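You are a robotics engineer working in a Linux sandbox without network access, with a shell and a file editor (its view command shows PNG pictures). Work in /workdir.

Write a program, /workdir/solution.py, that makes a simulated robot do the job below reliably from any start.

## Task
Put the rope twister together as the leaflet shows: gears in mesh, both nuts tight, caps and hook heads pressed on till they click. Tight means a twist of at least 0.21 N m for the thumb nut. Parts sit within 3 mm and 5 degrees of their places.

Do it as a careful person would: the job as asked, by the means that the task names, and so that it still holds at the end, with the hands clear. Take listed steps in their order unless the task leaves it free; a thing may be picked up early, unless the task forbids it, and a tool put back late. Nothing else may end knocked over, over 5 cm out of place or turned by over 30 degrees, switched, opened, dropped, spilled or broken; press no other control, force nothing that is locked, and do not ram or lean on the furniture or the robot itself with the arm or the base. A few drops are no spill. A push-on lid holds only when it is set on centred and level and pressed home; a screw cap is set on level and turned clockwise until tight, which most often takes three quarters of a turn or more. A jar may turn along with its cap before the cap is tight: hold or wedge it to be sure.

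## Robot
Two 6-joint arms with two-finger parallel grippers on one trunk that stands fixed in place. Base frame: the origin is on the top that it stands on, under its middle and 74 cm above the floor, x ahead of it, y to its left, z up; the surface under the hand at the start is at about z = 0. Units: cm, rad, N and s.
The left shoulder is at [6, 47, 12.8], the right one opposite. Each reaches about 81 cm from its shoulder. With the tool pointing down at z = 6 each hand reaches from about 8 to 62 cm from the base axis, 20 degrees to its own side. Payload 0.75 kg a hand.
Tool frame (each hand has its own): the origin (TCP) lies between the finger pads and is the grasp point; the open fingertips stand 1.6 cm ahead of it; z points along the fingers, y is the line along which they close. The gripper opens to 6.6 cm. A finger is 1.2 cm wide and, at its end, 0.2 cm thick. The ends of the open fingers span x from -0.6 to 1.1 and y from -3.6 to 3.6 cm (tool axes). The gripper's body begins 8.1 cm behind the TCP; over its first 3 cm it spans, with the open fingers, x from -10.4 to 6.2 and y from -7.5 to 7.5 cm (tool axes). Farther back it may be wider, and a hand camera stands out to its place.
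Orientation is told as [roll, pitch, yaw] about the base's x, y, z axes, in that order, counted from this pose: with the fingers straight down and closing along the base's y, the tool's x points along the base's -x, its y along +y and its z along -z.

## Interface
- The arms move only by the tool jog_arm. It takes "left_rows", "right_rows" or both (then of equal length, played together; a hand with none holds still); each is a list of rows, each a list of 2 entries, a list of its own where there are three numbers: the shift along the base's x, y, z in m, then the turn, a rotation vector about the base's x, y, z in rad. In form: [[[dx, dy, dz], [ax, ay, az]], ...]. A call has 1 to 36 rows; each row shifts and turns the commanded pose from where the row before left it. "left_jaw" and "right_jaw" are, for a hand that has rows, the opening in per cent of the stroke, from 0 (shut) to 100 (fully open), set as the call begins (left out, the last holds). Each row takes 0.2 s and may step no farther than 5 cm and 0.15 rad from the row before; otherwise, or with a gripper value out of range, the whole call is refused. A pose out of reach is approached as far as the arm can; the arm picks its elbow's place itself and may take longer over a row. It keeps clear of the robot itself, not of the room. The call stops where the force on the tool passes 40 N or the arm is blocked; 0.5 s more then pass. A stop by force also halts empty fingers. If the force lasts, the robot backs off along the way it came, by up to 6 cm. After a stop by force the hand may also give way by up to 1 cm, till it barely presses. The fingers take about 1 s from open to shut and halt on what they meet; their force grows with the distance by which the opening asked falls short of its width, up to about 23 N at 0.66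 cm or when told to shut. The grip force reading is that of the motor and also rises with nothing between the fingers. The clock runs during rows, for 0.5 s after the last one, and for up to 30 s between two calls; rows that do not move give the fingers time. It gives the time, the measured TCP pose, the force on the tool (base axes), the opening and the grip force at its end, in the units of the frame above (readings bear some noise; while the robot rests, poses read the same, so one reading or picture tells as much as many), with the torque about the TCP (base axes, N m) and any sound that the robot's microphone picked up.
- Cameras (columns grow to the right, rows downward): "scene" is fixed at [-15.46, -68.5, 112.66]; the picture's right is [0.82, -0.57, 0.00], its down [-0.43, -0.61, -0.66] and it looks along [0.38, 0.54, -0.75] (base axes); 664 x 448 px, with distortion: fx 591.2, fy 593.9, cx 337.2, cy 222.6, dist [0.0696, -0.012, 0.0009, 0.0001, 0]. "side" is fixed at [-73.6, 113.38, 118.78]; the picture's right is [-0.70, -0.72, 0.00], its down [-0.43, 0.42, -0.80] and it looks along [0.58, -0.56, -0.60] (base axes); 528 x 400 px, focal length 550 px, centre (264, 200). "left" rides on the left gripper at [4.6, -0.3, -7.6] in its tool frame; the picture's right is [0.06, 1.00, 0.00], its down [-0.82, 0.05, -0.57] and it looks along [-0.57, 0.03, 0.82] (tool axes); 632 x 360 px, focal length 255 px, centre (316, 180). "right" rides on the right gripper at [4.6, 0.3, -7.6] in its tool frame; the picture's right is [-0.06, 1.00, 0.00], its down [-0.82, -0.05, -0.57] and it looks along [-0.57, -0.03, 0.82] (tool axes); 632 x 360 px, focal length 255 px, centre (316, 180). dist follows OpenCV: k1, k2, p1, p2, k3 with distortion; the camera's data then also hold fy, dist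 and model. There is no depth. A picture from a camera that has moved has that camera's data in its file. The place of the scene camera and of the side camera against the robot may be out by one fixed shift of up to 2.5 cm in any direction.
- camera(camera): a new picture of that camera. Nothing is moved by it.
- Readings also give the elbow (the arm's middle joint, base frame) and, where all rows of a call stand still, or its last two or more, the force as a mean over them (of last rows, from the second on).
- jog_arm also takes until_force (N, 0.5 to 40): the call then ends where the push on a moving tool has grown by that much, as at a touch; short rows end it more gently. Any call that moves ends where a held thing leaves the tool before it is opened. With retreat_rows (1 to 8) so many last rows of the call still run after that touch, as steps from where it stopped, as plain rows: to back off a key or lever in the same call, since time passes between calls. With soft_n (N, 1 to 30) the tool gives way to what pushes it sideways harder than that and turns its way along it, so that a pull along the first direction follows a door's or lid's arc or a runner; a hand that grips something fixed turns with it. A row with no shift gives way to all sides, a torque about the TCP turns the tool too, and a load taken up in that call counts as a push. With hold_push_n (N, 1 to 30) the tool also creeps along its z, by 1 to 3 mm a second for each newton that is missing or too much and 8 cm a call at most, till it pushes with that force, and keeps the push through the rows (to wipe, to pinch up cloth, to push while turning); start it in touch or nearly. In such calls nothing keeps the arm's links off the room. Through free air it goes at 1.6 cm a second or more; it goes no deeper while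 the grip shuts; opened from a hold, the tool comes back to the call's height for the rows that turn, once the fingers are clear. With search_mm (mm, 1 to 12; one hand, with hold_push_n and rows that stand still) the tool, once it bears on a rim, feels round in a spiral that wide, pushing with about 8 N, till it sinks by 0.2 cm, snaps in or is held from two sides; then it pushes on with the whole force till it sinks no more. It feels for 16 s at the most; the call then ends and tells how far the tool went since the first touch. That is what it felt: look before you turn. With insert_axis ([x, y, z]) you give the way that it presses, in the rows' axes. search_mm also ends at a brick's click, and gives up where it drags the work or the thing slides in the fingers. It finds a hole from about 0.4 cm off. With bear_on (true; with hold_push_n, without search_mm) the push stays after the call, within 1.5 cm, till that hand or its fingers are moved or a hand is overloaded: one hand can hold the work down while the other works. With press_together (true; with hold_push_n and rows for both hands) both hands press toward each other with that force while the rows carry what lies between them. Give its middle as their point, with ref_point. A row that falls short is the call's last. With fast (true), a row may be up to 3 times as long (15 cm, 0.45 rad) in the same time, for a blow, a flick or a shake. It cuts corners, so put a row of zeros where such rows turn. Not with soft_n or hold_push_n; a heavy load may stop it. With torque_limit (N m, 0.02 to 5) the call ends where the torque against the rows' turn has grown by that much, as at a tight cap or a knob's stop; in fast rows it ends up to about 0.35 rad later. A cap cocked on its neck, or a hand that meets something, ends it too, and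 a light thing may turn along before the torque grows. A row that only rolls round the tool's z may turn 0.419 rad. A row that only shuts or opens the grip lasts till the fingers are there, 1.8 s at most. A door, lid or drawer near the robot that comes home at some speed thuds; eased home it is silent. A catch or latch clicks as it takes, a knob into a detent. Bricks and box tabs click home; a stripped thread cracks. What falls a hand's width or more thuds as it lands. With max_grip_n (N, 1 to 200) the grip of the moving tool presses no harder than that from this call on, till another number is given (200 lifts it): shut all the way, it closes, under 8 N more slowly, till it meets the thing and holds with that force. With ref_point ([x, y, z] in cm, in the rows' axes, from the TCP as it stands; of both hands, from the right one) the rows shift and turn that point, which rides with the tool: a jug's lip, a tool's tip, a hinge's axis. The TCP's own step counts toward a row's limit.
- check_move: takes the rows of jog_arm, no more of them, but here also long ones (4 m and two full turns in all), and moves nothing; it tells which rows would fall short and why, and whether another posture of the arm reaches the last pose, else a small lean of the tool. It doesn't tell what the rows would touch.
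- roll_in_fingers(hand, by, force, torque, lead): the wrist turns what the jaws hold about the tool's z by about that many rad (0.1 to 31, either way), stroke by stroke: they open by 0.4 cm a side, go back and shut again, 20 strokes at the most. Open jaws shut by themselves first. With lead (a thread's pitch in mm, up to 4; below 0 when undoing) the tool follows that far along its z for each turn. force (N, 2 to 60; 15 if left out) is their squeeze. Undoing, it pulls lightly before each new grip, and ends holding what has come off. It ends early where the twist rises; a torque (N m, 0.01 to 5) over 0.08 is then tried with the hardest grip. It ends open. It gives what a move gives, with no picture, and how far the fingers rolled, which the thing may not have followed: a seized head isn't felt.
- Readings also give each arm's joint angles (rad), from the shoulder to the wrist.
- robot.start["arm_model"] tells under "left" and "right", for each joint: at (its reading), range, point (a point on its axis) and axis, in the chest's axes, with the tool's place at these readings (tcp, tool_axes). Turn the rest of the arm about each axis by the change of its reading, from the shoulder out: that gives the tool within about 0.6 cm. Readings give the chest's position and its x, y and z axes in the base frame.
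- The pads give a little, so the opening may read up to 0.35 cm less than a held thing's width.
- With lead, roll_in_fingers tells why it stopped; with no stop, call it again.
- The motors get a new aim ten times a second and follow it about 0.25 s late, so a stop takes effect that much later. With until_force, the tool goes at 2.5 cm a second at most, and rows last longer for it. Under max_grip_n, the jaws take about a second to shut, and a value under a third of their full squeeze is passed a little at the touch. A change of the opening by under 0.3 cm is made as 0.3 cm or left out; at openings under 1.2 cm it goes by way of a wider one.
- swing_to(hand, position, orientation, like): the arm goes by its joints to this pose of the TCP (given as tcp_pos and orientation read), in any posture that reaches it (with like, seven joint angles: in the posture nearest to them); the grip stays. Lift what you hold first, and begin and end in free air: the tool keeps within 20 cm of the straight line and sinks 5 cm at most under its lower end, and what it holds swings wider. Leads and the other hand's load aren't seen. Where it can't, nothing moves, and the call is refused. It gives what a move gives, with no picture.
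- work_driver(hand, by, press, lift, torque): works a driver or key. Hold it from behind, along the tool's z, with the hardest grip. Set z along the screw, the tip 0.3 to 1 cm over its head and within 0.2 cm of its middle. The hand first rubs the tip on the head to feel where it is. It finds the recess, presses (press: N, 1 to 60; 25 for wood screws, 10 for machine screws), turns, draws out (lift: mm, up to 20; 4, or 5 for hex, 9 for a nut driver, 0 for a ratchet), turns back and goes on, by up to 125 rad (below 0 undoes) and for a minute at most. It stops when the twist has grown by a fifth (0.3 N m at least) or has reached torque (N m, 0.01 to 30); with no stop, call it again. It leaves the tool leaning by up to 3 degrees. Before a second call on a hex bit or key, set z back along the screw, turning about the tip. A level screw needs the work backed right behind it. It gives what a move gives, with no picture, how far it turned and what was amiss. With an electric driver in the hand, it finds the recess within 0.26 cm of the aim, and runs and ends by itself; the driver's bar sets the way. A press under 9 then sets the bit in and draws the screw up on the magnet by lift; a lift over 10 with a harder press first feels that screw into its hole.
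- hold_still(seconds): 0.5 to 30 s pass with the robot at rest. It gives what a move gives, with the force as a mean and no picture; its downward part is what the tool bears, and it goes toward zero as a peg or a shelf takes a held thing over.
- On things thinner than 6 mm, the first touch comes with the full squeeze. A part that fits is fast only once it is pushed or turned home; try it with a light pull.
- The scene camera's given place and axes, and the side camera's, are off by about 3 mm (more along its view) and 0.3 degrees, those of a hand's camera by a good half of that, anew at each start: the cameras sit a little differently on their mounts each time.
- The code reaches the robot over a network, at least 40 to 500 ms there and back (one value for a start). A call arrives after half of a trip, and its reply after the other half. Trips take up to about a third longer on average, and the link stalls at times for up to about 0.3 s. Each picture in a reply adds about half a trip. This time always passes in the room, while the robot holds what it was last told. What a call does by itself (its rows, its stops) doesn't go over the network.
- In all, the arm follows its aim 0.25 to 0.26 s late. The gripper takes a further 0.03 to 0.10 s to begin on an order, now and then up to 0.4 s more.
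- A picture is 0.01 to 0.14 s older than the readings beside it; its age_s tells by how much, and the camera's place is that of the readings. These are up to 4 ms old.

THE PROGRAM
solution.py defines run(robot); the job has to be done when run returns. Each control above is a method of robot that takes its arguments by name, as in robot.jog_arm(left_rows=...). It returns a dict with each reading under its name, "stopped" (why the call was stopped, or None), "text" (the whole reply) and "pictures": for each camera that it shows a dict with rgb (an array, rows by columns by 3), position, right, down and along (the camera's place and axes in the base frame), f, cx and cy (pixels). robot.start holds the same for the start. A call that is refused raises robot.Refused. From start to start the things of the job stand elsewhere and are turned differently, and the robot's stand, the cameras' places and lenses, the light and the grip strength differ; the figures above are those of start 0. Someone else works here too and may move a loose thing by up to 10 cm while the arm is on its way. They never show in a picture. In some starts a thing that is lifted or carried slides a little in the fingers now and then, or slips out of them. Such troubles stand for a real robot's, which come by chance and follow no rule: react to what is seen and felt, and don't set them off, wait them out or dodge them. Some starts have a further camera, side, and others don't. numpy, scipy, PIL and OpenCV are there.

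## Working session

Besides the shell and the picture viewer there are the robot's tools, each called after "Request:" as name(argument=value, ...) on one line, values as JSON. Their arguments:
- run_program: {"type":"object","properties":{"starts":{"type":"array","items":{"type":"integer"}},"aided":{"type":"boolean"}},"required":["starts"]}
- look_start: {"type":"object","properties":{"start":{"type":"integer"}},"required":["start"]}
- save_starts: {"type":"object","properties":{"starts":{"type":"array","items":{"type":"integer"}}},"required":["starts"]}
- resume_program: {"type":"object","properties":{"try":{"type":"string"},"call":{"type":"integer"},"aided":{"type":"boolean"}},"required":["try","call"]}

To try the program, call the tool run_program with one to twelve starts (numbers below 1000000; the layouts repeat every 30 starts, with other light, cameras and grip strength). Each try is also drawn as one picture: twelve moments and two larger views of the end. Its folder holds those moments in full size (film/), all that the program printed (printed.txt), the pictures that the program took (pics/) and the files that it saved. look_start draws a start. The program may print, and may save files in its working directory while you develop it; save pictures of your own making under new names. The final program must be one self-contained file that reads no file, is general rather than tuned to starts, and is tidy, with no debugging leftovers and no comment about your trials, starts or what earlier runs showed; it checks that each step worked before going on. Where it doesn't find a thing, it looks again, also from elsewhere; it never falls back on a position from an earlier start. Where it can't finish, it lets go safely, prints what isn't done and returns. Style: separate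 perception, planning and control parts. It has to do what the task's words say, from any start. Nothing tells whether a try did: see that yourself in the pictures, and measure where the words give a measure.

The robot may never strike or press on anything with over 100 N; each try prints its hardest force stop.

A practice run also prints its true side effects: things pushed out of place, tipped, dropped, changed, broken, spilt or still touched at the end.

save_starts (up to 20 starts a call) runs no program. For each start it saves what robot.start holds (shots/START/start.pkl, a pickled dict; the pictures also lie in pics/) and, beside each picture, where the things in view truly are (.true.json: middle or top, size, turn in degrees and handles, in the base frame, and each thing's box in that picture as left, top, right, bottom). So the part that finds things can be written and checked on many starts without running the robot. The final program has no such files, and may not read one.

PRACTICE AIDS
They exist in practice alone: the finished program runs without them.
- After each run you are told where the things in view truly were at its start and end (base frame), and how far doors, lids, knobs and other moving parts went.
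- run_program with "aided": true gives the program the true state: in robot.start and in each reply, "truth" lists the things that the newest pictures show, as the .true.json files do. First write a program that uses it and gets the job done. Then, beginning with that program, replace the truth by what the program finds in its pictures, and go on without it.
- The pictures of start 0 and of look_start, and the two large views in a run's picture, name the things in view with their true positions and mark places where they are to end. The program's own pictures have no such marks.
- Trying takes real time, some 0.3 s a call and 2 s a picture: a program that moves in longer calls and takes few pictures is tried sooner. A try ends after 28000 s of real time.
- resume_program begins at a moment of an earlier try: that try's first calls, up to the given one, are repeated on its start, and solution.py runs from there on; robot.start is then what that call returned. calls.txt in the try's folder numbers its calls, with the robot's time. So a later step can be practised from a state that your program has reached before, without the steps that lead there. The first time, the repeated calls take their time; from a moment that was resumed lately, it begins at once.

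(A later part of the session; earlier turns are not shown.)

```bash
cd /workdir; cat src/d_arm_model.py src/e_bench.py src/f_parts.py
```

```text
# ======================================================================================
# Perception: where the hands truly are
# ======================================================================================

class Chain:
    """An arm's nominal kinematics, in the terms of its motor readings."""

    UPRIGHT, FOLDED = 1.375, 3.337

    def __init__(self, start, hand):
        model = start["arm_model"][hand]
        self.used = [i for i, axis in enumerate(model["axis"]) if any(axis)]
        chest = pose(np.array(start["chest axes"]).T, start["chest position"])
        self.zero = np.array(model["at"])[self.used]
        self.limits = np.array(model["range"])[self.used]
        self.points = apply(chest, np.array(model["point"])[self.used])
        self.axes = unit(np.array(model["axis"])[self.used] @ chest[:3, :3].T)
        self.end = chest @ pose(Rotation.from_matrix(np.array(model["tool_axes"]).T).as_matrix(), model["tcp"])
        self.shoulder = self.points[1]
        self.upper_arm, self.forearm = norm(self.points[2] - self.points[1]), norm(self.points[4] - self.points[2])
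        self.hand_length = norm(self.end[:3, 3] - self.points[4])

    def links(self, joints):
        """The tool's pose, and a point on each joint's axis with its direction."""
        rotation, shift = np.eye(3), np.zeros(3)
        points, axes = np.empty((6, 3)), np.empty((6, 3))
        for i, angle in enumerate(joints - self.zero):
            points[i], axes[i] = rotation @ self.points[i] + shift, rotation @ self.axes[i]
            rotation = rotation @ turn(self.axes[i] * angle)
            shift = points[i] - rotation @ self.points[i]
        return pose(rotation, shift) @ self.end, points, axes

    def tool(self, joints):
        return self.links(joints)[0]

    def motion(self, joints):
        """The tool's shift and turn per unit turn of each joint."""
        tool, points, axes = self.links(joints)
        return np.vstack([np.cross(axes, tool[:3, 3] - points).T, axes.T])

    def solve(self, goal, joints, forward=None):
        """The joints near the given ones that put the tool at the goal, or None."""
        joints = np.array(joints, float)
        for _ in range(40):
            error = difference(goal, (forward or self.tool)(joints))
            if np.abs(error * (1, 1, 1, 20, 20, 20)).max() < 1e-3:
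                return joints
            step = np.linalg.lstsq(self.motion(joints), error, rcond=1e-4)[0]
            joints += step * min(1, 0.4 / np.abs(step).max())
        return None

    def allowed(self, joints, margin):
        inside = (joints > self.limits[:, 0] + margin) & (joints < self.limits[:, 1] - margin)
        return joints if inside.all() else None

    def wrist(self, goal):
        return goal[:3, 3] - self.hand_length * goal[:3, 2] - self.shoulder

    def stretch(self, goal):
        """The share of its full length to which the arm has to stretch for a goal."""
        return norm(self.wrist(goal)) / (self.upper_arm + self.forearm)

    def posture(self, goal):
        """The joints that put the tool at the goal with the elbow up, or None."""
        wrist = self.wrist(goal)
        if self.stretch(goal) > 0.992:
            return None
        spans = self.upper_arm, self.forearm, norm(wrist)
        elbow = np.arccos(np.clip((spans[0] ** 2 + spans[1] ** 2 - spans[2] ** 2) / (2 * spans[0] * spans[1]), -1, 1))
        rise = np.arctan2(wrist[2], norm(wrist[:2])) + np.arcsin(spans[1] * np.sin(elbow) / spans[2])
        heading = np.sign(self.axes[0, 2]) * np.arctan2(wrist[1], wrist[0])
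        joints = np.array([heading, self.UPRIGHT - rise, self.FOLDED - elbow, 0, 0, 0])
        straight, _, axes = self.links(joints)
        bend = np.cross(axes[4], straight[:3, 2])
        along, down, aside = np.array([straight[:3, 2], bend, np.cross(axes[3], bend)]) @ goal[:3, 2]
        joints[3:5] = np.arctan2(aside, down), np.arctan2(np.hypot(aside, down), along)
        unrolled, _, axes = self.links(joints)
        joints[5] = turn_vector(goal[:3, :3] @ unrolled[:3, :3].T) @ axes[5]
        return joints

    def read(self, reply, hand):
        """The joints that agree best with the read joints and the read tool pose."""
        joints = np.array(reply[hand + "_joint angles"])[self.used]
        told = pose(Rotation.from_euler("xyz", reply[hand + "_orientation"]).as_matrix() @ FINGERS_DOWN,
                    reply[hand + "_tcp_pos"])
        trust = np.repeat([100, 2000], 3)
        rows = np.vstack([self.motion(joints) * trust[:, None], 1600 * np.eye(6)])
        errors = np.r_[difference(told, self.tool(joints)) * trust, np.zeros(6)]
        return joints + np.linalg.lstsq(rows, errors, rcond=None)[0]

    def loads(self, joints):
        """The weight's torque on each joint, roughly, and that of a weight on the camera's side."""
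        tool, points, axes = self.links(joints)
        centres = np.vstack([points[0], (points[1:5] + points[2:6]) / 2, tool[:3, 3] - 13 * tool[:3, 2]])
        masses = np.array([0, 0.8, 0.9, 0.5, 0.3, 0.6])
        borne = np.cumsum(masses[::-1])[::-1]
        levers = np.cumsum((masses[:, None] * centres)[::-1], axis=0)[::-1] - borne[:, None] * points
        return (0.1 * (axes[:, 1] * levers[:, 0] - axes[:, 0] * levers[:, 1]),
                axes[:, 1] * tool[0, 0] - axes[:, 0] * tool[1, 0])


class Calibration:
    """Maps an arm's motor readings to the true pose of its tool and its camera."""

    OFFSETS, SAG, SIDE_SAG, GAIN, STAND, MOUNT = (slice(6 * i, 6 * i + 6) for i in range(6))
    LENS = slice(36, 40)
    SPREAD = np.r_[0.002, 0.015, 0.02, 0.06, 0.02, 0.03, np.full(6, 0.003), np.full(6, 0.002), np.full(6, 0.005),
                   3, 3, 0.15, 0.004, 0.004, 0.1, 0.03, 0.03, 0.05, 0.002, 0.002, 0.002, 1.5, 0.7, 0.7, 0.003]
    SCATTER = np.r_[0.015, 0.015, 0.015, 0.001, 0.001, 0.001]
    BATCH = 7

    def __init__(self, chain, hand):
        self.chain, self.hand, self.foot = chain, hand, upright(*chain.shoulder[:2])
        self.expected = np.zeros(len(self.SPREAD))
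        self.x = self.expected.copy()
        self.information = np.diag(self.SPREAD ** -2)
        self.sightings, self.count = [], 0

    def mount(self, x=None):
        return NOMINAL_MOUNT[self.hand] @ nudge((self.x if x is None else x)[self.MOUNT])

    def tool(self, joints, x=None, loads=None):
        x = self.x if x is None else x
        weight, side = self.chain.loads(joints) if loads is None else loads
        bent = (joints + x[self.OFFSETS] + x[self.SAG] * weight + x[self.SIDE_SAG] * side
                + x[self.GAIN] * (joints - self.chain.zero))
        return self.stand(x) @ self.chain.tool(bent)

    def stand(self, x=None):
        """The move from where the arm is meant to stand to where it does."""
        return self.foot @ nudge((self.x if x is None else x)[self.STAND]) @ inverse(self.foot)

    def footing(self):
        return (self.stand() @ self.foot)[:2, 3]

    def anchor(self):
        """Moves the frame so that this arm's foot stands where it is meant to. Returns that move."""
        stand = nudge(self.x[self.STAND])
        back = inverse(upright(*stand[:2, 3], 0, yaw_of(stand)))
        change = difference(back @ stand, np.eye(4)) - self.x[self.STAND]
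        self.x[self.STAND] += change
        self.expected[self.STAND] += change
        move = self.foot @ back @ inverse(self.foot)
        self.sightings = [(joints, loads, move @ seen, *rest) for joints, loads, seen, *rest in self.sightings]
        return move

    def stretch(self, goal):
        return self.chain.stretch(inverse(self.stand()) @ goal)

    def rough_solve(self, goal):
        """About the joints that put the true tool at the goal, or None if they are near their limits."""
        joints = self.chain.posture(inverse(self.stand()) @ goal)
        return None if joints is None else self.chain.allowed(joints - self.x[self.OFFSETS], 0.2)

    def solve(self, goal):
        """The joints, with the elbow up and within their limits, that put the true tool at the goal, or None."""
        joints = self.chain.posture(inverse(self.stand()) @ goal)
        joints = None if joints is None else self.chain.solve(goal, joints, self.tool)
        return None if joints is None else self.chain.allowed(joints, 0.04)

    def locate(self, picture):
        """Gives a picture the pose, lens and finger mask that this calibration predicts."""
        picture.pose = self.tool(picture.joints) @ self.mount()
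        picture.lens = picture.given_lens + self.x[self.LENS]
        picture.cover_fingers(self.mount())

    def learn_mount(self, pictures):
        """Finds the camera's seat on the hand from the fingers' edges."""
        views = [(p, Fingers(p.opening), lambda x: inverse(NOMINAL_MOUNT[self.hand] @ nudge(x)), ()) for p in pictures]
        for picture in pictures:
            picture.open = np.ones_like(picture.open)
        fit = fit_edges(views, np.zeros(6), (0.17, 0.17, 0.25, 0.003, 0.003, 0.003), (16, 12, 8, 4, 2, 1.5))
        self.expected[self.MOUNT] = self.x[self.MOUNT] = fit.x
        return fit.support > 0.6

    def add_sighting(self, picture, matches, base, to_camera):
        """Learns from what a picture of the base says about the camera's pose and lens."""
        errors, slopes = jacobian(
            lambda v: matches.misfit(picture, nudge(v) @ to_camera, picture.lens + v[6:]), np.zeros(10))
        root = np.sqrt(matches.weights / (1 + (errors / PIXEL_NOISE) ** 2)) / (3 * PIXEL_NOISE)
        square = np.linalg.qr(np.c_[slopes, errors] * root[:, None], mode="r")[:10]
        blur = square[:, :6] * self.SCATTER
        square = np.linalg.solve(np.linalg.cholesky(np.eye(10) + blur @ blur.T), square)
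        self.sightings.append((picture.joints, self.chain.loads(picture.joints), base @ inverse(to_camera),
                               picture.lens - picture.given_lens, square))
        self.count += 1
        for _ in range(2):
            information = self.refit()
        if self.count >= self.BATCH:
            self.expected, self.information, self.sightings = self.x.copy(), information, []

    def refit(self):
        """One step of the fit to the open sightings; the older ones are summed up in the expectation."""
        def misfit(x):
            mount, rows = self.mount(x), []
            for joints, loads, seen, lens, square in self.sightings:
                change = inverse(self.tool(joints, x, loads) @ mount) @ seen
                rows.append(square @ np.r_[change[:3, 3], cv2.Rodrigues(change[:3, :3])[0].ravel(),
                                           x[self.LENS] - lens, 1])
            return np.concatenate(rows)
        errors, slopes = jacobian(misfit, self.x, 1e-4)
        trust = np.repeat(1 / (1 + np.sum(errors.reshape(-1, 10) ** 2, axis=1) / 60), 10)
        information = slopes.T @ (slopes * trust[:, None]) + self.information
        self.x = self.x - np.linalg.solve(
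            information, slopes.T @ (trust * errors) + self.information @ (self.x - self.expected))
        return information


# ======================================================================================
# Perception: the base and the parts
# ======================================================================================

class Bench:
    """What is known of the table: the base, the loose parts and those that are fitted."""

    def __init__(self):
        self.base = self.leaflet = None
        self.loose, self.fitted = [], []
        self.ground, self.bare = np.zeros(TableMap.SIZE), np.zeros(TableMap.SIZE, bool)

    def fitted_one(self, kind):
        return next(thing for thing in self.fitted if thing.kind is kind)

    def missing(self):
        """How many parts of each kind are neither fitted nor known to lie on the table."""
        known = [thing.kind for thing in self.loose + self.fitted]
        return {kind: kind.count - known.count(kind) for kind in KINDS}

    def take_stock(self, pictures, feet):
        """Finds the loose parts and the obstacles anew."""
        table, self.loose = TableMap(pictures, self.base), []
        if self.leaflet is None:
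            self.leaflet = table.find_leaflet()
        self.loose = find_parts(pictures, table, self, self.missing())
        self.map_ground(table, feet)

    def map_ground(self, table, feet):
        """Notes the heights of all that is no part: the robot, the leaflet and whatever else lies about."""
        def within(centre, radius):
            return np.linalg.norm(TableMap.XY - centre, axis=-1) < radius
        parts = np.any([within(thing.xy, thing.kind.shape.radius + 1.8) for thing in self.loose] + [
            TableMap.inside(self.base, BASE_OUTLINE[0] - 1.8, BASE_OUTLINE[2] + 1.8)], axis=0)
        clutter = cv2.morphologyEx(((table.odd > 0.7) & ~parts).astype(np.uint8), cv2.MORPH_OPEN, np.ones((5, 5)))
        layers = [2.5 * clutter] + [height * within(np.mean(feet, axis=0) - TRUNK_SETBACK, radius)
                                    for radius, height in TRUNK]
        layers += [height * within(foot, radius) for foot in feet for radius, height in ARM_FOOT]
        if self.leaflet is not None:
            depth = (TableMap.XY - self.leaflet[:2, 3]) @ self.leaflet[:2, 0]
            under = TableMap.inside(self.leaflet, (0, -LEAFLET_WIDTH / 2), (LEAFLET_DEPTH, LEAFLET_WIDTH / 2))
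            layers.append(under * np.minimum(2 * np.ceil(LEAFLET_SLOPE * depth / 2), LEAFLET_HEIGHT))
        self.ground = np.max(layers, axis=0)
        self.bare = (table.seen > 0.3) & (self.ground == 0)

    def is_free(self, xy):
        """Whether a spot lies on this job's stretch of the table and not under the leaflet."""
        if self.leaflet is None or abs(xy[1] - self.base[1, 3]) > WORK_SPAN:
            return abs(xy[1] - self.base[1, 3]) <= WORK_SPAN
        depth, aside, _ = apply(inverse(self.leaflet), [*xy, 0])
        return depth < 0 or abs(aside) > LEAFLET_WIDTH / 2

    def blockers(self, picture, apart=None, base=True):
        to_camera = inverse(picture.pose)
        found = [(thing.kind.shape, to_camera @ thing.pose) for thing in self.fitted if thing is not apart]
        return found + [(BASE, to_camera @ self.base)] * base

    def find_base(self, calibration, picture):
        """Searches a picture from straight above for the base."""
        middle = picture.on_level([picture.lens[1:3] - (0, 50)], BASE_TOP)[0]
        trials = [inverse(picture.pose) @ upright(*middle, yaw) @ upright(-2, 0)
                  for yaw in np.radians(np.arange(0, 360, 5))]
        fits = []
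        for _, rough in sweep(picture, BASE, trials, 120, 4)[:6]:
            trials = [rough @ upright(0, 0, z, yaw) for z in (-1.5, 0, 1.5) for yaw in (-0.04, 0, 0.04)]
            fits.append(fit_base(picture, sweep(picture, BASE, trials, 8, 2)[0][1], 1.5, ()))
        fit, to_camera = max(fits, key=lambda found: found[0].support)
        if fit.support < 0.6:
            return False
        seen = picture.pose @ to_camera
        self.base = upright(*seen[:2, 3], BASE_TOP, yaw_of(seen))
        calibration.add_sighting(picture, fit.matches[0], self.base, to_camera)
        return True

    def sight_base(self, calibration, picture, held=()):
        """Corrects a picture's pose, and the calibration, by the base if the picture shows it."""
        to_camera = inverse(picture.pose) @ self.base
        blockers = self.blockers(picture, base=False) + list(held)
        if calibration.count < 4:
            trials = [to_camera @ upright(0, 0, z, yaw) for z in (-1, 0, 1) for yaw in np.linspace(-0.12, 0.12, 9)]
            found, doubt = sweep(picture, BASE, trials, 40 + 30 * (calibration.count == 0), 2, blockers), 1.0
        else:
            found, doubt = sweep(picture, BASE, [to_camera], 6, 1, blockers), 0.15
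        if not found:
            return False
        fit, to_camera = fit_base(picture, found[0][1], doubt, blockers)
        if fit.support < 0.55 or fit.amount < 40:
            return False
        calibration.add_sighting(picture, fit.matches[0], self.base, to_camera)
        calibration.locate(picture)
        return True


def fit_base(picture, to_camera, doubt, blockers):
    reaches = (8, 6, 4, 3, 2, 1.5) if doubt > 0.5 else (3, 2, 1.5, 1.5)
    fit = fit_edges([(picture, BASE, lambda x: nudge(x) @ to_camera, blockers)], np.zeros(6),
                    np.repeat([doubt, doubt / 20], 3), reaches)
    return fit, nudge(fit.x) @ to_camera


def yaw_trials(kind):
    if not kind.period:
        return [0.0]
    return np.arange(0, kind.period, 0.2 / kind.shape.radius)


def fit_pose(kind, pictures, guess, spread, reaches, blockers=lambda picture: ()):
    """Refines a part's pose; the spread is that of its shift and turn in its own axes."""
    views = [(p, kind.shape, lambda x, near=inverse(p.pose) @ guess: near @ nudge(x), blockers(p)) for p in pictures]
    fit = fit_edges(views, np.zeros(6), spread, reaches)
    return fit, guess @ nudge(fit.x)


def search_standing(kind, picture, guess, reach, yaws, blockers=lambda picture: ()):
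    """The best fit of a part that stands at the guess's height, up to reach cm from it, or None."""
    scale = picture.lens[0] / norm(picture.pose[:3, 3] - guess[:3, 3])
    trials = [inverse(picture.pose) @ guess @ upright(0, 0, 0, yaw) for yaw in yaws]
    found = sweep(picture, kind.shape, trials, int(reach * scale) + 1, 1 + (reach * scale > 25), blockers(picture))
    fits = []
    for score, to_camera in found[:3]:
        if score < 0.93 * found[0][0]:
            break
        seen = picture.pose @ to_camera
        foot = picture.on_level(picture.pixels([seen[:3, 3]]), guess[2, 3])[0]
        fits.append(fit_pose(kind, [picture], upright(*foot, yaw_of(seen)), (0.5, 0.5, 0.12, 0.004, 0.004, 0.15),
                             (4, 3, 2, 1.5, 1.5), blockers))
    return max(fits, key=lambda found: found[0].support, default=None)


class TableMap:
    """How little each spot of the table looks like bare table, as voted by several pictures."""

    CELL, CORNER, SIZE = 0.25, np.array([-6.0, -36.0]), (312, 384)
    XY = CORNER + CELL * np.moveaxis(np.indices(SIZE), 0, -1)

    def __init__(self, pictures, base):
        self.on_base = self.inside(base, BASE_OUTLINE[0] - 0.3, BASE_OUTLINE[2] + 0.3)
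        votes, self.seen = np.zeros(self.SIZE), np.zeros(self.SIZE)
        for picture in pictures:
            odd, weight = self.vote(picture)
            votes, self.seen = votes + odd * weight, self.seen + weight
        self.odd = (votes / (self.seen + 0.02)).astype(np.float32)

    @classmethod
    def inside(cls, frame, low, high):
        """Which cells lie in a rectangle that is given in a frame."""
        local = (cls.XY - frame[:2, 3]) @ frame[:2, :2]
        return np.all((local > low) & (local < high), axis=-1)

    @classmethod
    def cells(cls, xy):
        index = np.rint(np.clip((xy - cls.CORNER) / cls.CELL, 0, np.array(cls.SIZE) - 1)).astype(int)
        return index[..., 0], index[..., 1]

    def vote(self, picture):
        points = np.c_[self.XY.reshape(-1, 2), np.full(self.on_base.size, 0.6)]
        weight = picture.quality(points).reshape(self.SIZE)
        if np.sum(weight[~self.on_base] > 0.1) < 100:
            return 0.0, 0.0
        pixels = picture.pixels(points).reshape(*self.SIZE, 2)
        colour = np.log(picture.smooth + 15)
        light = colour.mean(axis=2)
        chroma = picture.sample(pixels, colour - light[..., None])
        chroma -= np.median(chroma[(weight > 0.1) & ~self.on_base], axis=0)
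        levels = np.clip((light - 2.7) * 87, 0, 255).astype(np.uint8)
        contrast = cv2.morphologyEx(cv2.absdiff(levels, cv2.medianBlur(levels, 51)), cv2.MORPH_CLOSE, np.ones((5, 5)))
        odd = np.maximum(np.linalg.norm(chroma, axis=2) / 0.1, picture.sample(pixels, contrast) / 10) - 0.45
        return np.clip(odd, 0, 1), weight

    def contrast(self, within, around):
        """By how much the cells under one mask stand out from those under another, at each cell."""
        kernel = (within / within.sum() - around / around.sum()).astype(np.float32)
        return cv2.filter2D(self.odd, -1, kernel, borderType=cv2.BORDER_CONSTANT)

    def spots(self, inner, outer):
        """The middles of whatever looks like a ring or disc with these radii, clearest first."""
        span = int((outer + 2.2) / self.CELL)
        radius = self.CELL * np.hypot(*np.mgrid[-span:span + 1, -span:span + 1])
        around = (radius > outer + 1.0) & (radius < outer + 2.0) | (radius < inner - 0.8)
        score = self.contrast((radius >= inner) & (radius <= outer), around)
        peaks = (score >= cv2.dilate(score, np.ones((span + 1,) * 2, np.uint8))) & (score > 0.3) & ~self.on_base
        return self.XY[peaks][np.argsort(-score[peaks])]

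    def find_leaflet(self):
        """The frame at the middle of the leaflet's foot, with x pointing into it, or None."""
        span = int((LEAFLET_WIDTH / 2 + 4) / self.CELL)
        offsets = self.CELL * np.moveaxis(np.mgrid[-span:span + 1, -span:span + 1], 0, -1)
        found = []
        for yaw in np.linspace(-0.15, 0.15, 11):
            depth, aside = np.moveaxis(offsets @ turn(UP * yaw)[:2, :2], -1, 0)
            beyond = np.maximum(-depth, np.abs(aside) - LEAFLET_WIDTH / 2)
            near = depth < 6
            score = self.contrast(near & (beyond < 0.3) & (beyond > -0.7), near & (beyond > 1.2) & (beyond < 2.5))
            score[self.on_base] = 0
            found.append((score.max(), upright(*self.XY.reshape(-1, 2)[score.argmax()], 0, yaw)))
        score, frame = max(found, key=lambda trial: trial[0])
        return frame if score > 0.45 else None


SIZE_CLASSES = (((3.7, 6.7), (HORSESHOE,)),
                ((0.0, 3.4), (CENTRE_GEAR, CRANK_GEAR)),
                ((0.0, 1.0), (SMALL_GEAR, NUT, HOOK, SPACER, CAP)))


def best_views(pictures, xy, radius, count):
    """The pictures that show most of a disc on the table best."""
    rim = np.c_[xy + polar(radius, np.arange(12) * np.pi / 6), np.ones(12)]
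    qualities = [picture.quality(rim) for picture in pictures]
    merits = [q.mean() * np.mean(q > 0) ** 3 * (np.mean(q > 0) > 0.45) for q in qualities]
    return [pictures[i] for i in np.argsort(merits)[::-1][:count] if merits[i] > 0.02]


def has_tone(kind, picture, placed):
    """Whether the top of a part that stands there has its kind's colour."""
    angles = np.arange(16) * np.pi / 8
    top, table = (np.median(np.log(np.maximum(picture.sample(picture.pixels(apply(
        placed, np.c_[polar(radius, angles), np.full(16, z)]))[None])[0], 0) + 15), axis=0)
        for radius, z in ((0.36 * kind.width, kind.shape.height), (kind.shape.radius + 1.2, 0)))
    change = top - table
    return all(low < value < high for value, (low, high) in zip((change.mean(), change[0] - change[2]), kind.tone))


def recognise(kinds, views, xy, blockers):
    """The score and the thing that explain best what stands near a spot."""
    def scored(kind, picture, guess, reach, yaws):
        found = search_standing(kind, picture, guess, reach, yaws, blockers)
        if found is None:
            return 0.0, guess
        return found[0].support - 0.25 * (not has_tone(kind, picture, found[1])), found[1]

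    first = [(*scored(kind, views[0], upright(*xy), 1.4, yaw_trials(kind)), kind) for kind in kinds]
    results = []
    for score, placed, kind in sorted(first, key=lambda trial: -trial[0])[:2]:
        standing = upright(*placed[:2, 3], 0, yaw_of(placed))
        others = [scored(kind, view, standing, 0.5, [0.0])[0] for view in views[1:] if score > 0.35]
        results.append((np.mean([score, max(others, default=score - 0.05)]), Thing(kind, standing)))
    return max(results, key=lambda result: result[0])


def find_parts(pictures, table, bench, wanted):
    """The parts that the pictures show standing on the table, as many of each kind as are wanted at most."""
    found = []
    for (inner, outer), kinds in SIZE_CLASSES:
        for xy in table.spots(inner, outer):
            sure = [thing.kind for score, thing in found if score > 0.8]
            if all(sure.count(kind) >= wanted[kind] for kind in kinds):
                break
            views = best_views(pictures, xy, outer + 0.6, 3)
            if views and bench.is_free(xy) and not any(thing.covers(xy, 0.6) for _, thing in found):
                score, thing = recognise(kinds, views, xy, bench.blockers)
                if score > 0.66 and not any(other.covers(thing.xy, 0.6) for _, other in found):
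                    found.append((score, thing))
    found.sort(key=lambda result: -result[0])
    return [thing for kind in KINDS for thing in [thing for _, thing in found if thing.kind is kind][:wanted[kind]]]
```

```bash
cd /workdir; cat src/g_watch.py src/h_plan.py
```

```text
def turned_like(kind, placed, other):
    """Of the poses in which a part looks the same, the one that is turned most like another."""
    change = yaw_of(inverse(placed) @ other)
    return placed @ upright(0, 0, 0, change - (wrap(change, kind.period) if kind.period else 0))


def find_again(thing, picture, reach, blockers):
    """Updates the pose of a part that stands about where it stood. Returns whether it is there."""
    yaws = yaw_trials(thing.kind) if reach > 1 else [0.0]
    found = search_standing(thing.kind, picture, thing.pose, reach, yaws, blockers)
    if found is None or found[0].support < (0.6 if reach > 1 else 0.5):
        return False
    thing.pose = turned_like(thing.kind, found[1], thing.pose)
    return True


def pinched(thing, tool, picture):
    """The pose of a part that the fingers have just closed on, and so pushed to their middle."""
    kind = thing.kind
    aside = (inverse(tool) @ thing.pose @ np.r_[kind.grip, 1])[1] * tool[:2, 1]
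    yaws = yaw_trials(kind) if kind is NUT else [0]
    guesses = [upright(*-aside) @ thing.pose @ upright(0, 0, 0, yaw) for yaw in yaws]
    fits = [fit_pose(kind, [picture], guess, (0.2, 0.2, 0.03, 0.003, 0.003, 0.06), (6, 4, 3, 2, 1.5, 1.5))
            for guess in guesses]
    return max(fits, key=lambda found: found[0].support)[1]


class Load:
    """A part in the fingers, with its pose in the tool's frame.

    Only changes in how it looks are believed, so that flaws of its model cancel."""

    GIVE = np.array([0.2, 0.03, 0.2, 0.015, 0.06, 0.04])

    def __init__(self, kind, held, picture, mount):
        self.kind, self.pose, self.mount = kind, held, mount
        self.amount, self.look = self.fit(picture, held, (6, 4, 3, 2, 1.5, 1.5))

    @property
    def overlap(self):
        """How far the fingertips reach down the part."""
        return self.kind.shape.height - apply(inverse(self.pose), GRIP_CENTRE)[2]

    @staticmethod
    def moved(held, step):
        """A pose after a shift and a turn about the place where the fingers pinch."""
        pinch = upright(*(GRIP_CENTRE - UP * 0.5))
        return pinch @ nudge(step) @ inverse(pinch) @ held

    def fit(self, picture, held, reaches):
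        view = picture, self.kind.shape, lambda x: inverse(self.mount) @ self.moved(held, x), ()
        fit = fit_edges([view], np.zeros(6), self.GIVE, reaches)
        return fit.amount, self.moved(held, fit.x)

    def follow(self, picture):
        """Updates the pose from a new picture. Returns whether the part is still to be seen."""
        amount, look = self.fit(picture, self.look, (4, 3, 2, 1.5, 1.5))
        if amount < 0.65 * self.amount:
            trials = [inverse(self.mount) @ self.moved(self.look, [0, 0, slide, 0, pivot, 0])
                      for slide in np.arange(-0.4, 1.7, 0.4) for pivot in np.arange(-0.4, 0.41, 0.1)]
            found = [(amount, look)] + [self.fit(picture, self.mount @ to_camera, (6, 4, 3, 2, 1.5, 1.5))
                                        for _, to_camera in sweep(picture, self.kind.shape, trials, 20, 2)[:8]]
            amount, look = max(found, key=lambda trial: trial[0] * (1 - norm(difference(trial[1], self.look)[3:])))
        if amount < 0.45 * self.amount:
            return False
        self.pose, self.look = look @ inverse(self.look) @ self.pose, look
        return True


def follow_turn(gear, picture, load, bench):
    """Updates the yaw of a fitted gear."""
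    def blockers(view):
        return bench.blockers(view, gear) + [(load.kind.shape, inverse(load.mount) @ load.pose)]
    fits = [fit_pose(gear.kind, [picture], gear.pose @ upright(0, 0, 0, share * gear.kind.period),
                     (0.03, 0.03, 0.03, 0.003, 0.003, 0.05), (3, 2, 1.5), blockers) for share in (0, -0.25, 0.25, 0.5)]
    fit, seen = max(fits, key=lambda found: found[0].support)
    if fit.support > 0.6 and fit.amount > 25:
        gear.pose = upright(*gear.pose[:3, 3], yaw_of(seen))


def sees_from_above(arm, kind, placed):
    """Whether a hand is close above a part's grip, where its camera has the part in view."""
    x, y, z = apply(inverse(arm.tool), apply(placed, [0, 0, kind.grip[2]]))
    return np.hypot(x, y) < 1 + norm(kind.grip[:2]) and 5 < z < 12 and arm.opening > kind.width - 0.6


def find_on_pin(kind, picture, lowest, span, blockers):
    """The pose of a part that sits on a pin, up to span above its lowest place there, or None."""
    trials = [inverse(picture.pose) @ raised(lowest, height) @ upright(0, 0, 0, yaw)
              for height in np.arange(0, span + 0.3, 0.3) for yaw in yaw_trials(kind)]
    fits = []
    for _, to_camera in sweep(picture, kind.shape, trials, 2, 1, blockers(picture))[:4]:
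        seen = picture.pose @ to_camera
        guess = upright(*lowest[:2, 3], seen[2, 3], yaw_of(seen))
        fits.append(fit_pose(kind, [picture], guess, (0.02, 0.02, 0.3, 0.01, 0.01, 0.1), (3, 2, 1.5, 1.5), blockers))
    fit, seen = max(fits, key=lambda found: found[0].support, default=(None, None))
    return seen if fit is not None and fit.support > 0.55 else None


class Wire:
    """The loop on a hook head, which lies in the head's x-z plane, as a shape for the edge search."""

    ANGLES = np.linspace(-0.5, np.pi + 0.5, 24)
    POINTS = np.insert(polar(0.7, ANGLES) + (0, 3.35), 1, 0, axis=1)
    TANGENTS = np.insert(polar(1.0, ANGLES + np.pi / 2), 1, 0, axis=1)

    def edges(self, eye):
        aside = 0.12 * unit(np.cross(self.TANGENTS, eye - self.POINTS))
        points = np.vstack([self.POINTS - aside, self.POINTS + aside])
        return points, np.tile(self.TANGENTS, (2, 1)), np.zeros(len(points), int)

    def yaw(self, picture, head):
        """The yaw of the loop on a head that stands at a pose."""
        trials = [inverse(picture.pose) @ head @ upright(0, 0, 0, yaw) for yaw in np.arange(16) * np.pi / 16]
        return yaw_of(picture.pose @ sweep(picture, self, trials, 3)[0][1])


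# ======================================================================================
# Planning
# ======================================================================================

GRIP_CENTRE = np.array([0.3, 0.0, 1.63])
HEADINGS = np.arange(24) * np.pi / 12
LEANS = (0.0, 0.2, -0.2, 0.35, -0.35, 0.5, -0.5, 0.62, -0.62, 0.75)
OPENING_MARGIN, RELEASE_MARGIN = 1.6, 0.7
CRUISING_HEIGHTS, DROOP = (7.5, 10.5, 14.0), 0.25
OPEN_AIR = {"left": (26, 24), "right": (26, -14)}

# A view is the camera's distance and the hand's lean, spin and sideways lean; on the table, a spot comes first.
BASE_VIEWS = {
    "left": [(25, 0.45, 2.2), (22, 0.1, 1.5, 0.2), (21, 0, 0.7, -0.25), (19, 0, 0.6), (25, -0.2, 0),
             (21, 0.3, -0.3, 0.3), (19, 0, -0.6), (22, 0, -1.3), (24, 0.4, -2, -0.2)],
    "right": [(32, 0.3, 0), (26, 0.5, 0.4, 0.2), (28, 0.8, 1.6), (22, 0.7, 0), (26, 0.6, -0.9, -0.2), (27, 0.9, -2.2)]}
CLOSE_VIEWS = [(23, 0.0, 0.0), (23, 0.25, 2.3), (23, 0.1, -1.4, -0.2), (23, 0.5, 0.7, 0.3), (23, 0.6, -2.3)]
VIEWS_ROUND_BASE = [((0, 2), 31, 0, 0), ((0, -8), 32, 0.4, -2.4)]
TABLE_VIEWS = {
    "left": [((16, 10), 34, 0.4, -2.5), ((10, 29), 32, 0, -2.5), ((24, 44), 34, 0.1, -2.5), ((42, 40), 34, 0.35, -2.5),
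             ((38, 42), 32, -0.2, 0), ((20, 22), 32, -0.2, 0), ((46, 16), 34, 0.3, 0)],
    "right": [((14, -8), 34, 0.4, -2.5), ((30, -12), 34, 0.4, -2.5), ((42, -6), 34, 0.7, -2.5),
              ((50, -17), 34, 0.6, -2.5), ((56, -14), 34, 0.3, 0), ((60, -3), 36, 0.5, 0), ((34, -12), 32, 0, 0)]}


@dataclass(frozen=True, eq=False)
class Seat:
    """A part's place on the base, with the heights of its foot over the base's top: when it is
    home, when it meets its pin, and when it has slid on as far as it goes without force."""
    kind: Kind
    place: np.ndarray
    home: float
    entry: float
    rest: float


CENTRE = np.zeros(2)
SEATS = (Seat(CENTRE_GEAR, CENTRE, 0.0, AXLE_HEIGHT, 0.0),
         *(Seat(SMALL_GEAR, pin, 0.0, PIN_HEIGHT, 0.0) for pin in SHORT_PINS),
         Seat(CRANK_GEAR, CRANK_AXLE, 0.0, AXLE_HEIGHT, 0.0),
         *(Seat(SPACER, stud, 0.0, STUD_HEIGHT, 0.0) for stud in STUDS),
         Seat(HORSESHOE, CENTRE, 1.3, SMALL_GEAR.top, 1.3),
         *(Seat(NUT, stud, 2.3, STUD_HEIGHT, 3.0) for stud in STUDS),
         *(Seat(CAP, axle, 3.5, AXLE_HEIGHT, 3.9) for axle in (CENTRE, CRANK_AXLE)),
         *(Seat(HOOK, pin, 2.75, SMALL_GEAR.top, 3.3) for pin in SHORT_PINS))


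def seat_pose(seat, bench, yaw=0.0):
    return upright(*apply(bench.base, [*seat.place, seat.home]), yaw)


def hand_pose(position, heading, lean=0.0, spin=0.0, aside=0.0):
    """The fingers point down, lean out along the heading and aside of it, and are spun about their axis."""
    return pose(turn(UP * heading) @ turn([aside, -lean, 0]) @ turn(UP * spin) @ FINGERS_DOWN, position)


PARKS = {"left": hand_pose([28, 40, 22], -0.2), "right": hand_pose([30, -36, 22], 0.4)}
FINGER_VIEWS = {"left": hand_pose([24, 24, 22], -0.9), "right": hand_pose([24, -12, 22], 1.0)}
BASE_SEARCH = [(33, 15, 0), (34, 26, 0), (34, 4, 0), (22, 20, 0), (22, 6, 0)]


def viewpoint(arm, target, distance, lean, spin, aside=0.0):
    """The tool's pose from which the camera has the target in the free upper part of its picture."""
    mount = arm.calibration.mount()
    rotation = hand_pose(np.zeros(3), bearing(arm.chain.shoulder, target), lean, spin, aside)[:3, :3]
    return pose(rotation, target - rotation @ apply(mount, distance * unit(np.array([0, -0.2, 1]))))


def hold_at(point, spin, lean=0.0, centre=GRIP_CENTRE):
    """The tool's pose, in a part's frame, that has its fingertips at a point of the part."""
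    rotation = hand_pose(np.zeros(3), spin, lean)[:3, :3]
    return pose(rotation, point + UP * 0.5 * abs(np.sin(lean)) - rotation @ centre)


def hold_of(kind, spin, lean=0.0):
    """A nut is held on the axis of the wrist, so that the wrist can turn it."""
    return hold_at(kind.grip, spin, lean, GRIP_CENTRE * (kind is not NUT, 1, 1))


def spins_of(kind):
    """The headings of the hand, in a part's frame, at which the fingers can close on it."""
    if kind is CRANK_GEAR:
        return np.array([0, -0.25, 0.25, np.pi, np.pi - 0.25, np.pi + 0.25])
    if kind is NUT:
        return np.pi / 2 + np.arange(10) * np.pi / 5
    return np.array([-np.pi / 2, np.pi / 2]) if kind is HORSESHOE else HEADINGS


@lru_cache(maxsize=None)
def hand_points(opening):
    """Points on the outside of the fingers and the gripper's body, in the tool's frame."""
    sections = np.array([[1.63, 0.2, -0.2, 1.0], [0.8, 0.55, -0.45, 1.05], [0, 0.95, -0.7, 1.15], [-1, 1.4, -1.1, 1.35],
                         [-2, 1.85, -1.5, 1.55], [-3.5, 2.45, -2.0, 1.85], [-4.7, 4.2, -2.9, 2.9]])
    finger = np.array([[x, y, z] for z, thickness, back, front in sections
                       for x in (back, (back + front) / 2, front) for y in (0.15 * thickness, thickness)])
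    body = [[x, y, z] for z in (-8.1, -13) for x, reach in ((-10.4, 2.5), (-7, 2.5), (-3, 7.5), (0, 7.5), (3, 7.5))
            for y in (-reach, 0, reach)]
    return np.vstack([*on_fingers(finger, opening), body, [[6.2, y, -7.0] for y in (-1.5, 1.5)]])


class Room:
    """How far points are, sideways, from all that stands on the table and is about as high as they are."""

    HEADROOM = 0.2

    def __init__(self, bench, apart=None):
        heights = bench.ground.copy()
        things = [thing for thing in bench.loose + bench.fitted if thing is not apart]
        for shape, placed in [(BASE, bench.base)] + [(thing.kind.bulk, thing.pose) for thing in things]:
            for solid in shape.solids:
                corners = apply(placed, np.vstack([np.c_[solid.outline, np.full(len(solid.outline), z)]
                                                   for z in (solid.high, solid.low)]))
                cells = np.rint((corners[:, :2] - TableMap.CORNER) / TableMap.CELL * 16).astype(np.int32)[:, ::-1]
                outline = cells[:len(solid.outline)] if tilt_of(placed) < 0.2 else cv2.convexHull(cells.copy())
                mask = cv2.fillPoly(np.zeros(heights.shape, np.uint8), [np.ascontiguousarray(outline)], 1, shift=4)
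                heights = np.maximum(heights, mask * round(corners[:, 2].max(), 1))
        self.levels = np.unique(heights)
        taken = [(heights > level).astype(np.uint8) for level in self.levels]
        self.fields = np.array([np.clip(TableMap.CELL * signed_distance(mask), -9, 9) for mask in taken])

    def at(self, points):
        level = np.searchsorted(self.levels, points[..., 2] - self.HEADROOM, side="right") - 1
        return self.fields[(np.maximum(level, 0), *TableMap.cells(points[..., :2]))]

    def around(self, tool, opening):
        """The least room that the hand has at a pose; its body also has to stay off the table."""
        points = apply(tool, hand_points(round(opening, 1)))
        return min(self.at(points).min(), points[-32:, 2].min() - 1.5)


def body_gap(arm, tool):
    """How far the fingers' carriage stays from the ball round the arm's foot that the robot keeps clear."""
    carriage = [[x, y, -4.3] for x in (-2.5, 2.5) for y in np.linspace(-6.3, 6.3, 7)]
    return np.linalg.norm(apply(tool, carriage) - (*arm.calibration.footing(), 4.7), axis=1).min() - 12.1


def strain(arm, tool, room, opening, roll=0.0):
    """How awkward a pose is for an arm that wants its wrist near a roll; infinite if it is impossible."""
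    joints = arm.calibration.rough_solve(tool)
    stretch = arm.calibration.stretch(raised(tool, 6))
    space = -1 if joints is None or stretch > 0.985 else room.around(tool, opening)
    if stretch < 0.55:
        space = min(space, 2 * body_gap(arm, tool))
    if space < 0.1:
        return np.inf
    return 2.5 * max(1.3 - space, 0) ** 2 + 20 * max(stretch - 0.93, 0) + 0.06 * abs(joints[5] - roll)


@dataclass(eq=False)
class Grasp:
    """A way to pick a part up. With a spot, the part is only brought there, to be picked up again."""
    thing: Thing
    arm: "Arm"
    hold: np.ndarray
    cost: float
    spot: np.ndarray = None


def grasps(thing, arm, room, leans):
    kind, found = thing.kind, []
    for lean in leans:
        for spin in spins_of(kind):
            hold = hold_of(kind, spin, lean)
            cost = strain(arm, thing.pose @ hold, room, kind.width + OPENING_MARGIN) + abs(lean) + 0.3 * (lean < 0)
            found.append(Grasp(thing, arm, hold, cost + 2.0 * (kind is CRANK_GEAR and np.cos(spin) < 0)))
    return sorted((grasp for grasp in found if np.isfinite(grasp.cost)), key=lambda grasp: grasp.cost)


def plan_spot(kind, arm, hold, start, fitter, bench, room):
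    """The cost and the pose of a free place where an arm can set a part down for the fitting arm."""
    xy = TableMap.XY[::4, ::4].reshape(-1, 2)
    space = room.at(np.c_[xy, np.zeros(len(xy))]) - kind.shape.radius
    away = np.linalg.norm(xy - fitter.chain.shoulder[:2], axis=1)
    own = np.linalg.norm(xy - arm.chain.shoulder[:2], axis=1) - arm.chain.hand_length * np.sin(tilt_of(-hold))
    costs = (0.3 * np.maximum(3.5 - space, 0) ** 2 + 0.015 * np.linalg.norm(xy - start, axis=1)
             + 0.015 * np.linalg.norm(xy - bench.base[:2, 3], axis=1) + 0.1 * np.maximum(np.maximum(away, own) - 50, 0))
    costs[(space < 1.4) | (away > 54.5) | (own > 55) | (away < 22) | ~bench.bare[TableMap.cells(xy)]] = np.inf
    for i in np.argsort(costs)[:40]:
        yaws = bearing(arm.chain.shoulder, xy[i]) - heading_of(hold) + HEADINGS
        places = [upright(*xy[i], 0, yaw) for yaw in yaws] * np.isfinite(costs[i]).item()
        strains = [strain(arm, place @ hold, room, kind.width + OPENING_MARGIN) for place in places]
        for j in np.argsort(strains)[:4]:
            onward = grasps(Thing(kind, places[j]), fitter, room, (0.0,)) if strains[j] < 1.5 else []
            if onward and onward[0].cost < 1.5:
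                return costs[i] + strains[j] + onward[0].cost, places[j]
    return np.inf, None


def plan_grasp(seat, thing, fitter, helper, bench, shunned=()):
    """The best way to get a part to its seat, or None. Shunned are the hand's poses that did not work."""
    room = Room(bench, thing)

    def fresh(options):
        return [option for option in options if not any(
            norm(difference(thing.pose @ option.hold, tool) * (1, 1, 1, 4, 4, 2)) < 1 for tool in shunned)]
    direct = next((option for option in fresh(grasps(thing, fitter, room, (0.0,)))
                   if plan_seating(seat, option.hold, fitter, bench, room) is not None), None)
    if direct and direct.cost < 1.2:
        return direct
    best = direct
    for arm in (helper, fitter):
        options = fresh(grasps(thing, arm, room, LEANS))
        for option in {round(tilt_of(option.hold), 2): option for option in options[::-1]}.values():
            if best is None or option.cost + 1 < best.cost:
                cost, spot = plan_spot(thing.kind, arm, option.hold, thing.xy, fitter, bench, room)
                if spot is not None and (best is None or option.cost + cost + 1 < best.cost):
                    best = Grasp(thing, arm, option.hold, option.cost + cost + 1, spot)
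    return best


def plan_escape(thing, arm, room):
    """The shift that gets a part out from under the rim of an arm's foot before it is lifted."""
    outline = apply(thing.pose, [(*xy, 0) for solid in thing.kind.shape.solids for xy in solid.outline])
    away = outline[:, :2] - arm.calibration.footing()
    nearest = away[np.argmin(np.linalg.norm(away, axis=1))]
    if norm(nearest) > FOOT_RIM:
        return np.zeros(3)
    shifts = [np.r_[polar((FOOT_RIM + 0.5 - norm(nearest)) / np.cos(aside), bearing((0, 0), nearest) + aside), 0]
              for aside in (0, 0.4, -0.4, 0.8, -0.8)]
    return max(shifts, key=lambda shift: min(room.at(outline + shift).min(), 0.5))


def seat_yaws(seat, bench):
    """The yaws at which a part may go onto its seat: in mesh, and with the crank out of the way."""
    kind, along = seat.kind, yaw_of(bench.base)
    if kind is HORSESHOE:
        return [along + np.pi]
    if not kind.teeth or kind is CENTRE_GEAR:
        return HEADINGS
    centre_gear = bench.fitted_one(CENTRE_GEAR)
    towards = bearing(centre_gear.xy, apply(bench.base, [*seat.place, 0]))
    rolled = CENTRE_GEAR.teeth / kind.teeth * (yaw_of(centre_gear.pose) - towards)
    yaws = towards + np.pi - rolled + (np.arange(kind.teeth) + 0.5) * 2 * np.pi / kind.teeth
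    return yaws[np.abs(wrap(yaws - along)) < 0.45] if kind is CRANK_GEAR else yaws


def plan_seating(seat, hold, arm, bench, room):
    """The pose on its seat for a part that is held in this way, or None."""
    targets = [seat_pose(seat, bench, yaw) for yaw in seat_yaws(seat, bench)]
    roll = 2.5 if seat.kind is NUT else 0.0
    opening = seat.kind.width + RELEASE_MARGIN
    strains = [strain(arm, raised(target, 0.3) @ hold, room, opening, roll) for target in targets]
    return targets[np.argmin(strains)] if np.isfinite(min(strains)) else None


def plan_hover(seat, height, arm, bench, room, opening, headings=HEADINGS, roll=0.0):
    """The easiest upright pose of the hand with its fingertips at a height over a part's foot when it is home."""
    tools = [seat_pose(seat, bench) @ hold_at(UP * height, heading) for heading in headings]
    return min(tools, key=lambda tool: strain(arm, tool, room, opening, roll))


def pulled_in(arm, tool):
    """A pose, moved towards the arm's shoulder as far as is needed to reach it."""
    step = upright(*polar(0.5, bearing(tool[:3, 3], arm.chain.shoulder)))
    for _ in range(60):
        if arm.calibration.stretch(tool) < 0.985:
            break
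        tool = step @ tool
    return tool


def plan_route(arm, goal, room):
    """The poses that lead to a goal over all that stands on the table, with what the hand holds."""
    points, shoulder = hand_points(round(arm.opening, 1)), arm.chain.shoulder
    if arm.load:
        radius = arm.load.kind.shape.radius
        rim = np.c_[polar(radius, HEADINGS), np.full(len(HEADINGS), -DROOP * radius)]
        points = np.vstack([points, apply(arm.load.pose, rim)])

    def lifted(tool, height):
        return pulled_in(arm, raised(tool, max(height - apply(tool, points)[:, 2].min(), 0)))

    def swung(tool):
        swing = bearing(shoulder, OPEN_AIR[arm.hand]) - bearing(shoulder, tool[:3, 3])
        return pose(turn(UP * swing) @ tool[:3, :3], (*OPEN_AIR[arm.hand], tool[2, 3]))

    def clearance(route):
        corners = [arm.calibration.solve(tool) for tool in route]
        if any(joints is None for joints in corners):
            return -np.inf
        tools = [arm.calibration.tool(a + share * (b - a))
                 for a, b in zip(corners, corners[1:]) for share in np.linspace(0.05, 0.95, 14)]
        return min(room.at(apply(tool, points) - UP).min() for tool in tools)

    tried = []
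    for detour in (False, True):
        for height in CRUISING_HEIGHTS:
            first, last = lifted(arm.tool, height), lifted(goal, height)
            route = [first] + [swung(first), swung(last)] * detour + [last]
            tried.append((clearance(route), route + [goal]))
            if tried[-1][0] > 1.5:
                return tried[-1][1]
    return max(tried, key=lambda trial: trial[0])[1]


def view_poses(arm, views, room):
    poses = [pulled_in(arm, viewpoint(arm, *view)) for view in views]
    return [tool for tool in poses if arm.calibration.solve(tool) is not None and room.around(tool, 6.6) > 1.5]


def close_poses(arm, point, room):
    """Poses from which an arm's camera sees a point from several sides."""
    return view_poses(arm, [(point, *view) for view in CLOSE_VIEWS], room)


def survey_poses(arm, bench, room, round_number):
    """The poses from which an arm's camera sees its share of the table; they differ from round to round."""
    shift = polar(3.5 * (round_number > 0), 2.4 * round_number)
    views = TABLE_VIEWS[arm.hand]
    if arm.hand == "left":
        views = [(bench.base[:2, 3] + offset, *view) for offset, *view in VIEWS_ROUND_BASE] + views
    return view_poses(arm, [(np.r_[xy + shift, 0], *view) for xy, *view in views], room)
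```

```bash
cd /workdir; cat src/m_arm.py
```

```text
# ======================================================================================
# Control: one arm
# ======================================================================================

class Trouble(Exception):
    """A step did not work out."""


class Arm:
    """Moves one arm to true poses and takes its pictures.

    Friction leaves each joint short of its command by up to its slack. Fine moves therefore end
    with a run-in that turns every joint the same way each time, so that what remains repeats."""

    SLACK, SLACK_PER_LOAD = np.array([0.004, 0.012, 0.009, 0.010, -0.007, 0.006]), 0.001
    LEAST_TURN = np.array([0.005, 0.035, 0.015, 0.014, 0.015, 0.012])
    RUN_IN = np.array([0.0, 0.2, 0.5, 0.9, 1.3, 1.7, 2.1])
    LIFTING = np.array([False, True, True, False, True, False])
    STROKE = 6.6

    def __init__(self, robot, hand):
        self.robot, self.hand = robot, hand
        self.chain = Chain(robot.start, hand)
        self.calibration = Calibration(self.chain, hand)
        self.load, self.clicks = None, 0
        self.note(robot.start)
        self.command = self.joints

    def note(self, reply):
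        self.reply = reply
        self.joints = self.chain.read(reply, self.hand)
        self.opening = reply[self.hand + "_opening"]
        self.clicks += bool(re.search("heard:.*(snap|click)", reply["text"]))
        return reply

    @property
    def tool(self):
        return self.calibration.tool(self.joints)

    def solve(self, goal):
        joints = self.calibration.solve(goal)
        if joints is None:
            raise Trouble(f"the {self.hand} arm cannot reach {np.round(goal[:3, 3])}")
        return joints

    def look(self):
        picture = Picture(self.robot.camera(camera=self.hand)["pictures"][self.hand], self.opening)
        picture.joints = self.joints
        self.calibration.locate(picture)
        return picture

    def play(self, path, opening=None, **options):
        """Commands the path's joints, one row each. Returns why the arm was stopped, or None."""
        if opening is not None:
            options[self.hand + "_jaw"] = float(np.clip(100 * opening / self.STROKE, 0, 100))
        for first in range(0, len(path), 36):
            tools = [self.chain.tool(joints) for joints in [self.command, *path[first:first + 36]]]
            steps = [difference(after, before) for before, after in zip(tools, tools[1:])]
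            options[self.hand + "_rows"] = [[(step[:3] / 100).tolist(), step[3:].tolist()] for step in steps]
            try:
                stopped = self.note(self.robot.jog_arm(**options))["stopped"]
            except self.robot.Refused as refusal:
                raise Trouble(f"a move of the {self.hand} arm was refused") from refusal
            short = stopped or "out of reach" in self.reply["text"]
            self.command = self.joints if short else path[first:first + 36][-1]
            if stopped:
                return stopped
        return None

    def paced(self, waypoints, pace):
        """Rows through the waypoints, no longer than the pace, that start and end gently."""
        corners = np.array([self.command, *waypoints])
        share = np.linspace(0, 1, 9)[1:, None]
        fine = np.vstack([corners[:1]] + [a + share * (b - a) for a, b in zip(corners, corners[1:])])
        tools = [self.chain.tool(joints) for joints in fine]
        steps = np.array([difference(after, before) for before, after in zip(tools, tools[1:])])
        lengths = np.maximum(np.linalg.norm(steps[:, :3], axis=1), 32 * np.linalg.norm(steps[:, 3:], axis=1))
        run = np.r_[0, np.cumsum(lengths + 1e-9)]
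        count = int(run[-1] / pace) + 2
        rate = np.r_[0.5, np.ones(count - 1), 0.5]
        at = np.cumsum(rate) / rate.sum() * run[-1]
        return list(np.stack([np.interp(at, run, column) for column in fine.T], axis=1))

    def travel(self, goals, pace=4.0, opening=None):
        """Goes through the poses, to within a centimetre or so."""
        waypoints = [self.solve(goal) for goal in goals]
        if self.play(self.paced(waypoints, pace), opening):
            raise Trouble(f"the {self.hand} arm was stopped on its way")
        self.command = self.near_joints(3.0)

    def near_joints(self, share):
        """The command, but no farther from the joints than a share of their slack."""
        reach = share * np.abs(self.slack(self.joints))
        return np.clip(self.command, self.joints - reach, self.joints + reach)

    def slack(self, joints):
        """How far each joint's command leads it in a run-in: as when the tool sinks, and so that swerves cancel."""
        motion, slack = self.chain.motion(joints), self.SLACK.copy()
        slack[1] += self.SLACK_PER_LOAD * self.chain.loads(joints)[0][1]
        slack[3] *= -1 if motion[:3, 0] @ motion[:3, 3] > 0 else 1
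        return slack

    def line(self, start, offsets, joints):
        """The joints for the tool's pose moved by each offset in turn; they stay where it is out of reach."""
        path = [joints]
        for offset in offsets:
            found = self.chain.solve(upright(*offset) @ start, path[-1], self.calibration.tool)
            path.append(path[-1] if found is None else found)
        return np.array(path[1:])

    def run_in(self, goal):
        joints = self.solve(goal)
        slack, path = self.slack(joints), self.line(goal, self.RUN_IN[:, None] * UP, joints)
        swerve = np.sign(slack) * np.maximum(self.LEAST_TURN - np.sign(slack) * (path[0] - path[-1]), 0)
        path -= swerve * np.clip(2 * self.RUN_IN / self.RUN_IN[-1] - 0.6, 0, 1)[:, None]
        if self.play(self.paced([path[-1] - slack], 2.0) + list(path[::-1] + slack)):
            raise Trouble(f"the {self.hand} arm was stopped near its goal")
        self.command = self.joints + slack

    def miss(self, goal):
        error = difference(goal, self.tool)
        return max(norm(error[:2]), abs(error[2]) / 2, 6 * norm(error[3:]))

    def settle(self, goal, tolerance):
        for _ in range(4):
            self.run_in(goal)
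            if self.miss(goal) < tolerance:
                return

    def sink(self, depth, pace=0.35, **options):
        """Goes on straight down after a run-in. Returns why the arm was stopped, or None."""
        slack = self.slack(self.joints)
        steps = np.linspace(0, depth, int(depth / pace) + 2)[1:]
        joints = self.command - slack
        return self.play(self.line(self.calibration.tool(joints), -steps[:, None] * UP, joints) + slack, **options)

    def descend(self, goal):
        """Sinks to a goal's height, with one more step if friction kept the hand short of it."""
        stopped = self.sink(self.tool[2, 3] - goal[2, 3], 0.6)
        short = self.tool[2, 3] - goal[2, 3]
        return self.sink(short) if not stopped and 0.15 < short < 1.0 else stopped

    def rise(self, height, pace=1.2):
        """Goes straight up from where the tool is, first taking up the slack of the joints that reverse."""
        slack = -self.slack(self.joints) * self.LIFTING
        steps = np.linspace(0, height, int(height / pace) + 2)
        if self.play(self.line(self.tool, steps[:, None] * UP, self.joints) + slack):
            raise Trouble(f"the {self.hand} arm was stopped as it rose")

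    def glide(self, shift):
        """Goes slowly sideways from where the tool is."""
        path = self.line(self.tool, np.linspace(0, 1, int(norm(shift) / 0.3) + 2)[:, None] * shift, self.joints)
        if self.play(path + np.sign(path[-1] - path[0]) * np.abs(self.slack(self.joints))):
            raise Trouble(f"the {self.hand} arm was stopped as it moved aside")

    def grip(self, opening):
        self.play([self.command], opening)

    def relax(self):
        """Stops pushing on whatever the hand bears against."""
        self.play(self.paced([self.near_joints(1.0)], 4.0))

    def roll(self, angle, pace, **options):
        """Turns the last joint alone to an angle. Returns why the arm was stopped, or None."""
        angles = np.linspace(self.command[5], angle, int(abs(angle - self.command[5]) / pace) + 2)[1:]
        return self.play([np.r_[self.command[:5], a] for a in angles], **options)

    @property
    def twist(self):
        """The torque with which the hand turns something clockwise."""
        return -np.dot(self.reply[self.hand + "_moment"], self.tool[:3, 2])

    @property
    def push(self):
        return -np.dot(self.reply[self.hand + "_force"], self.tool[:3, 2])

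    @property
    def held(self):
        """The pose of the part in the fingers."""
        return self.tool @ self.load.pose

    def holds(self, kind):
        return -0.4 < self.opening - kind.width < 0.2
```

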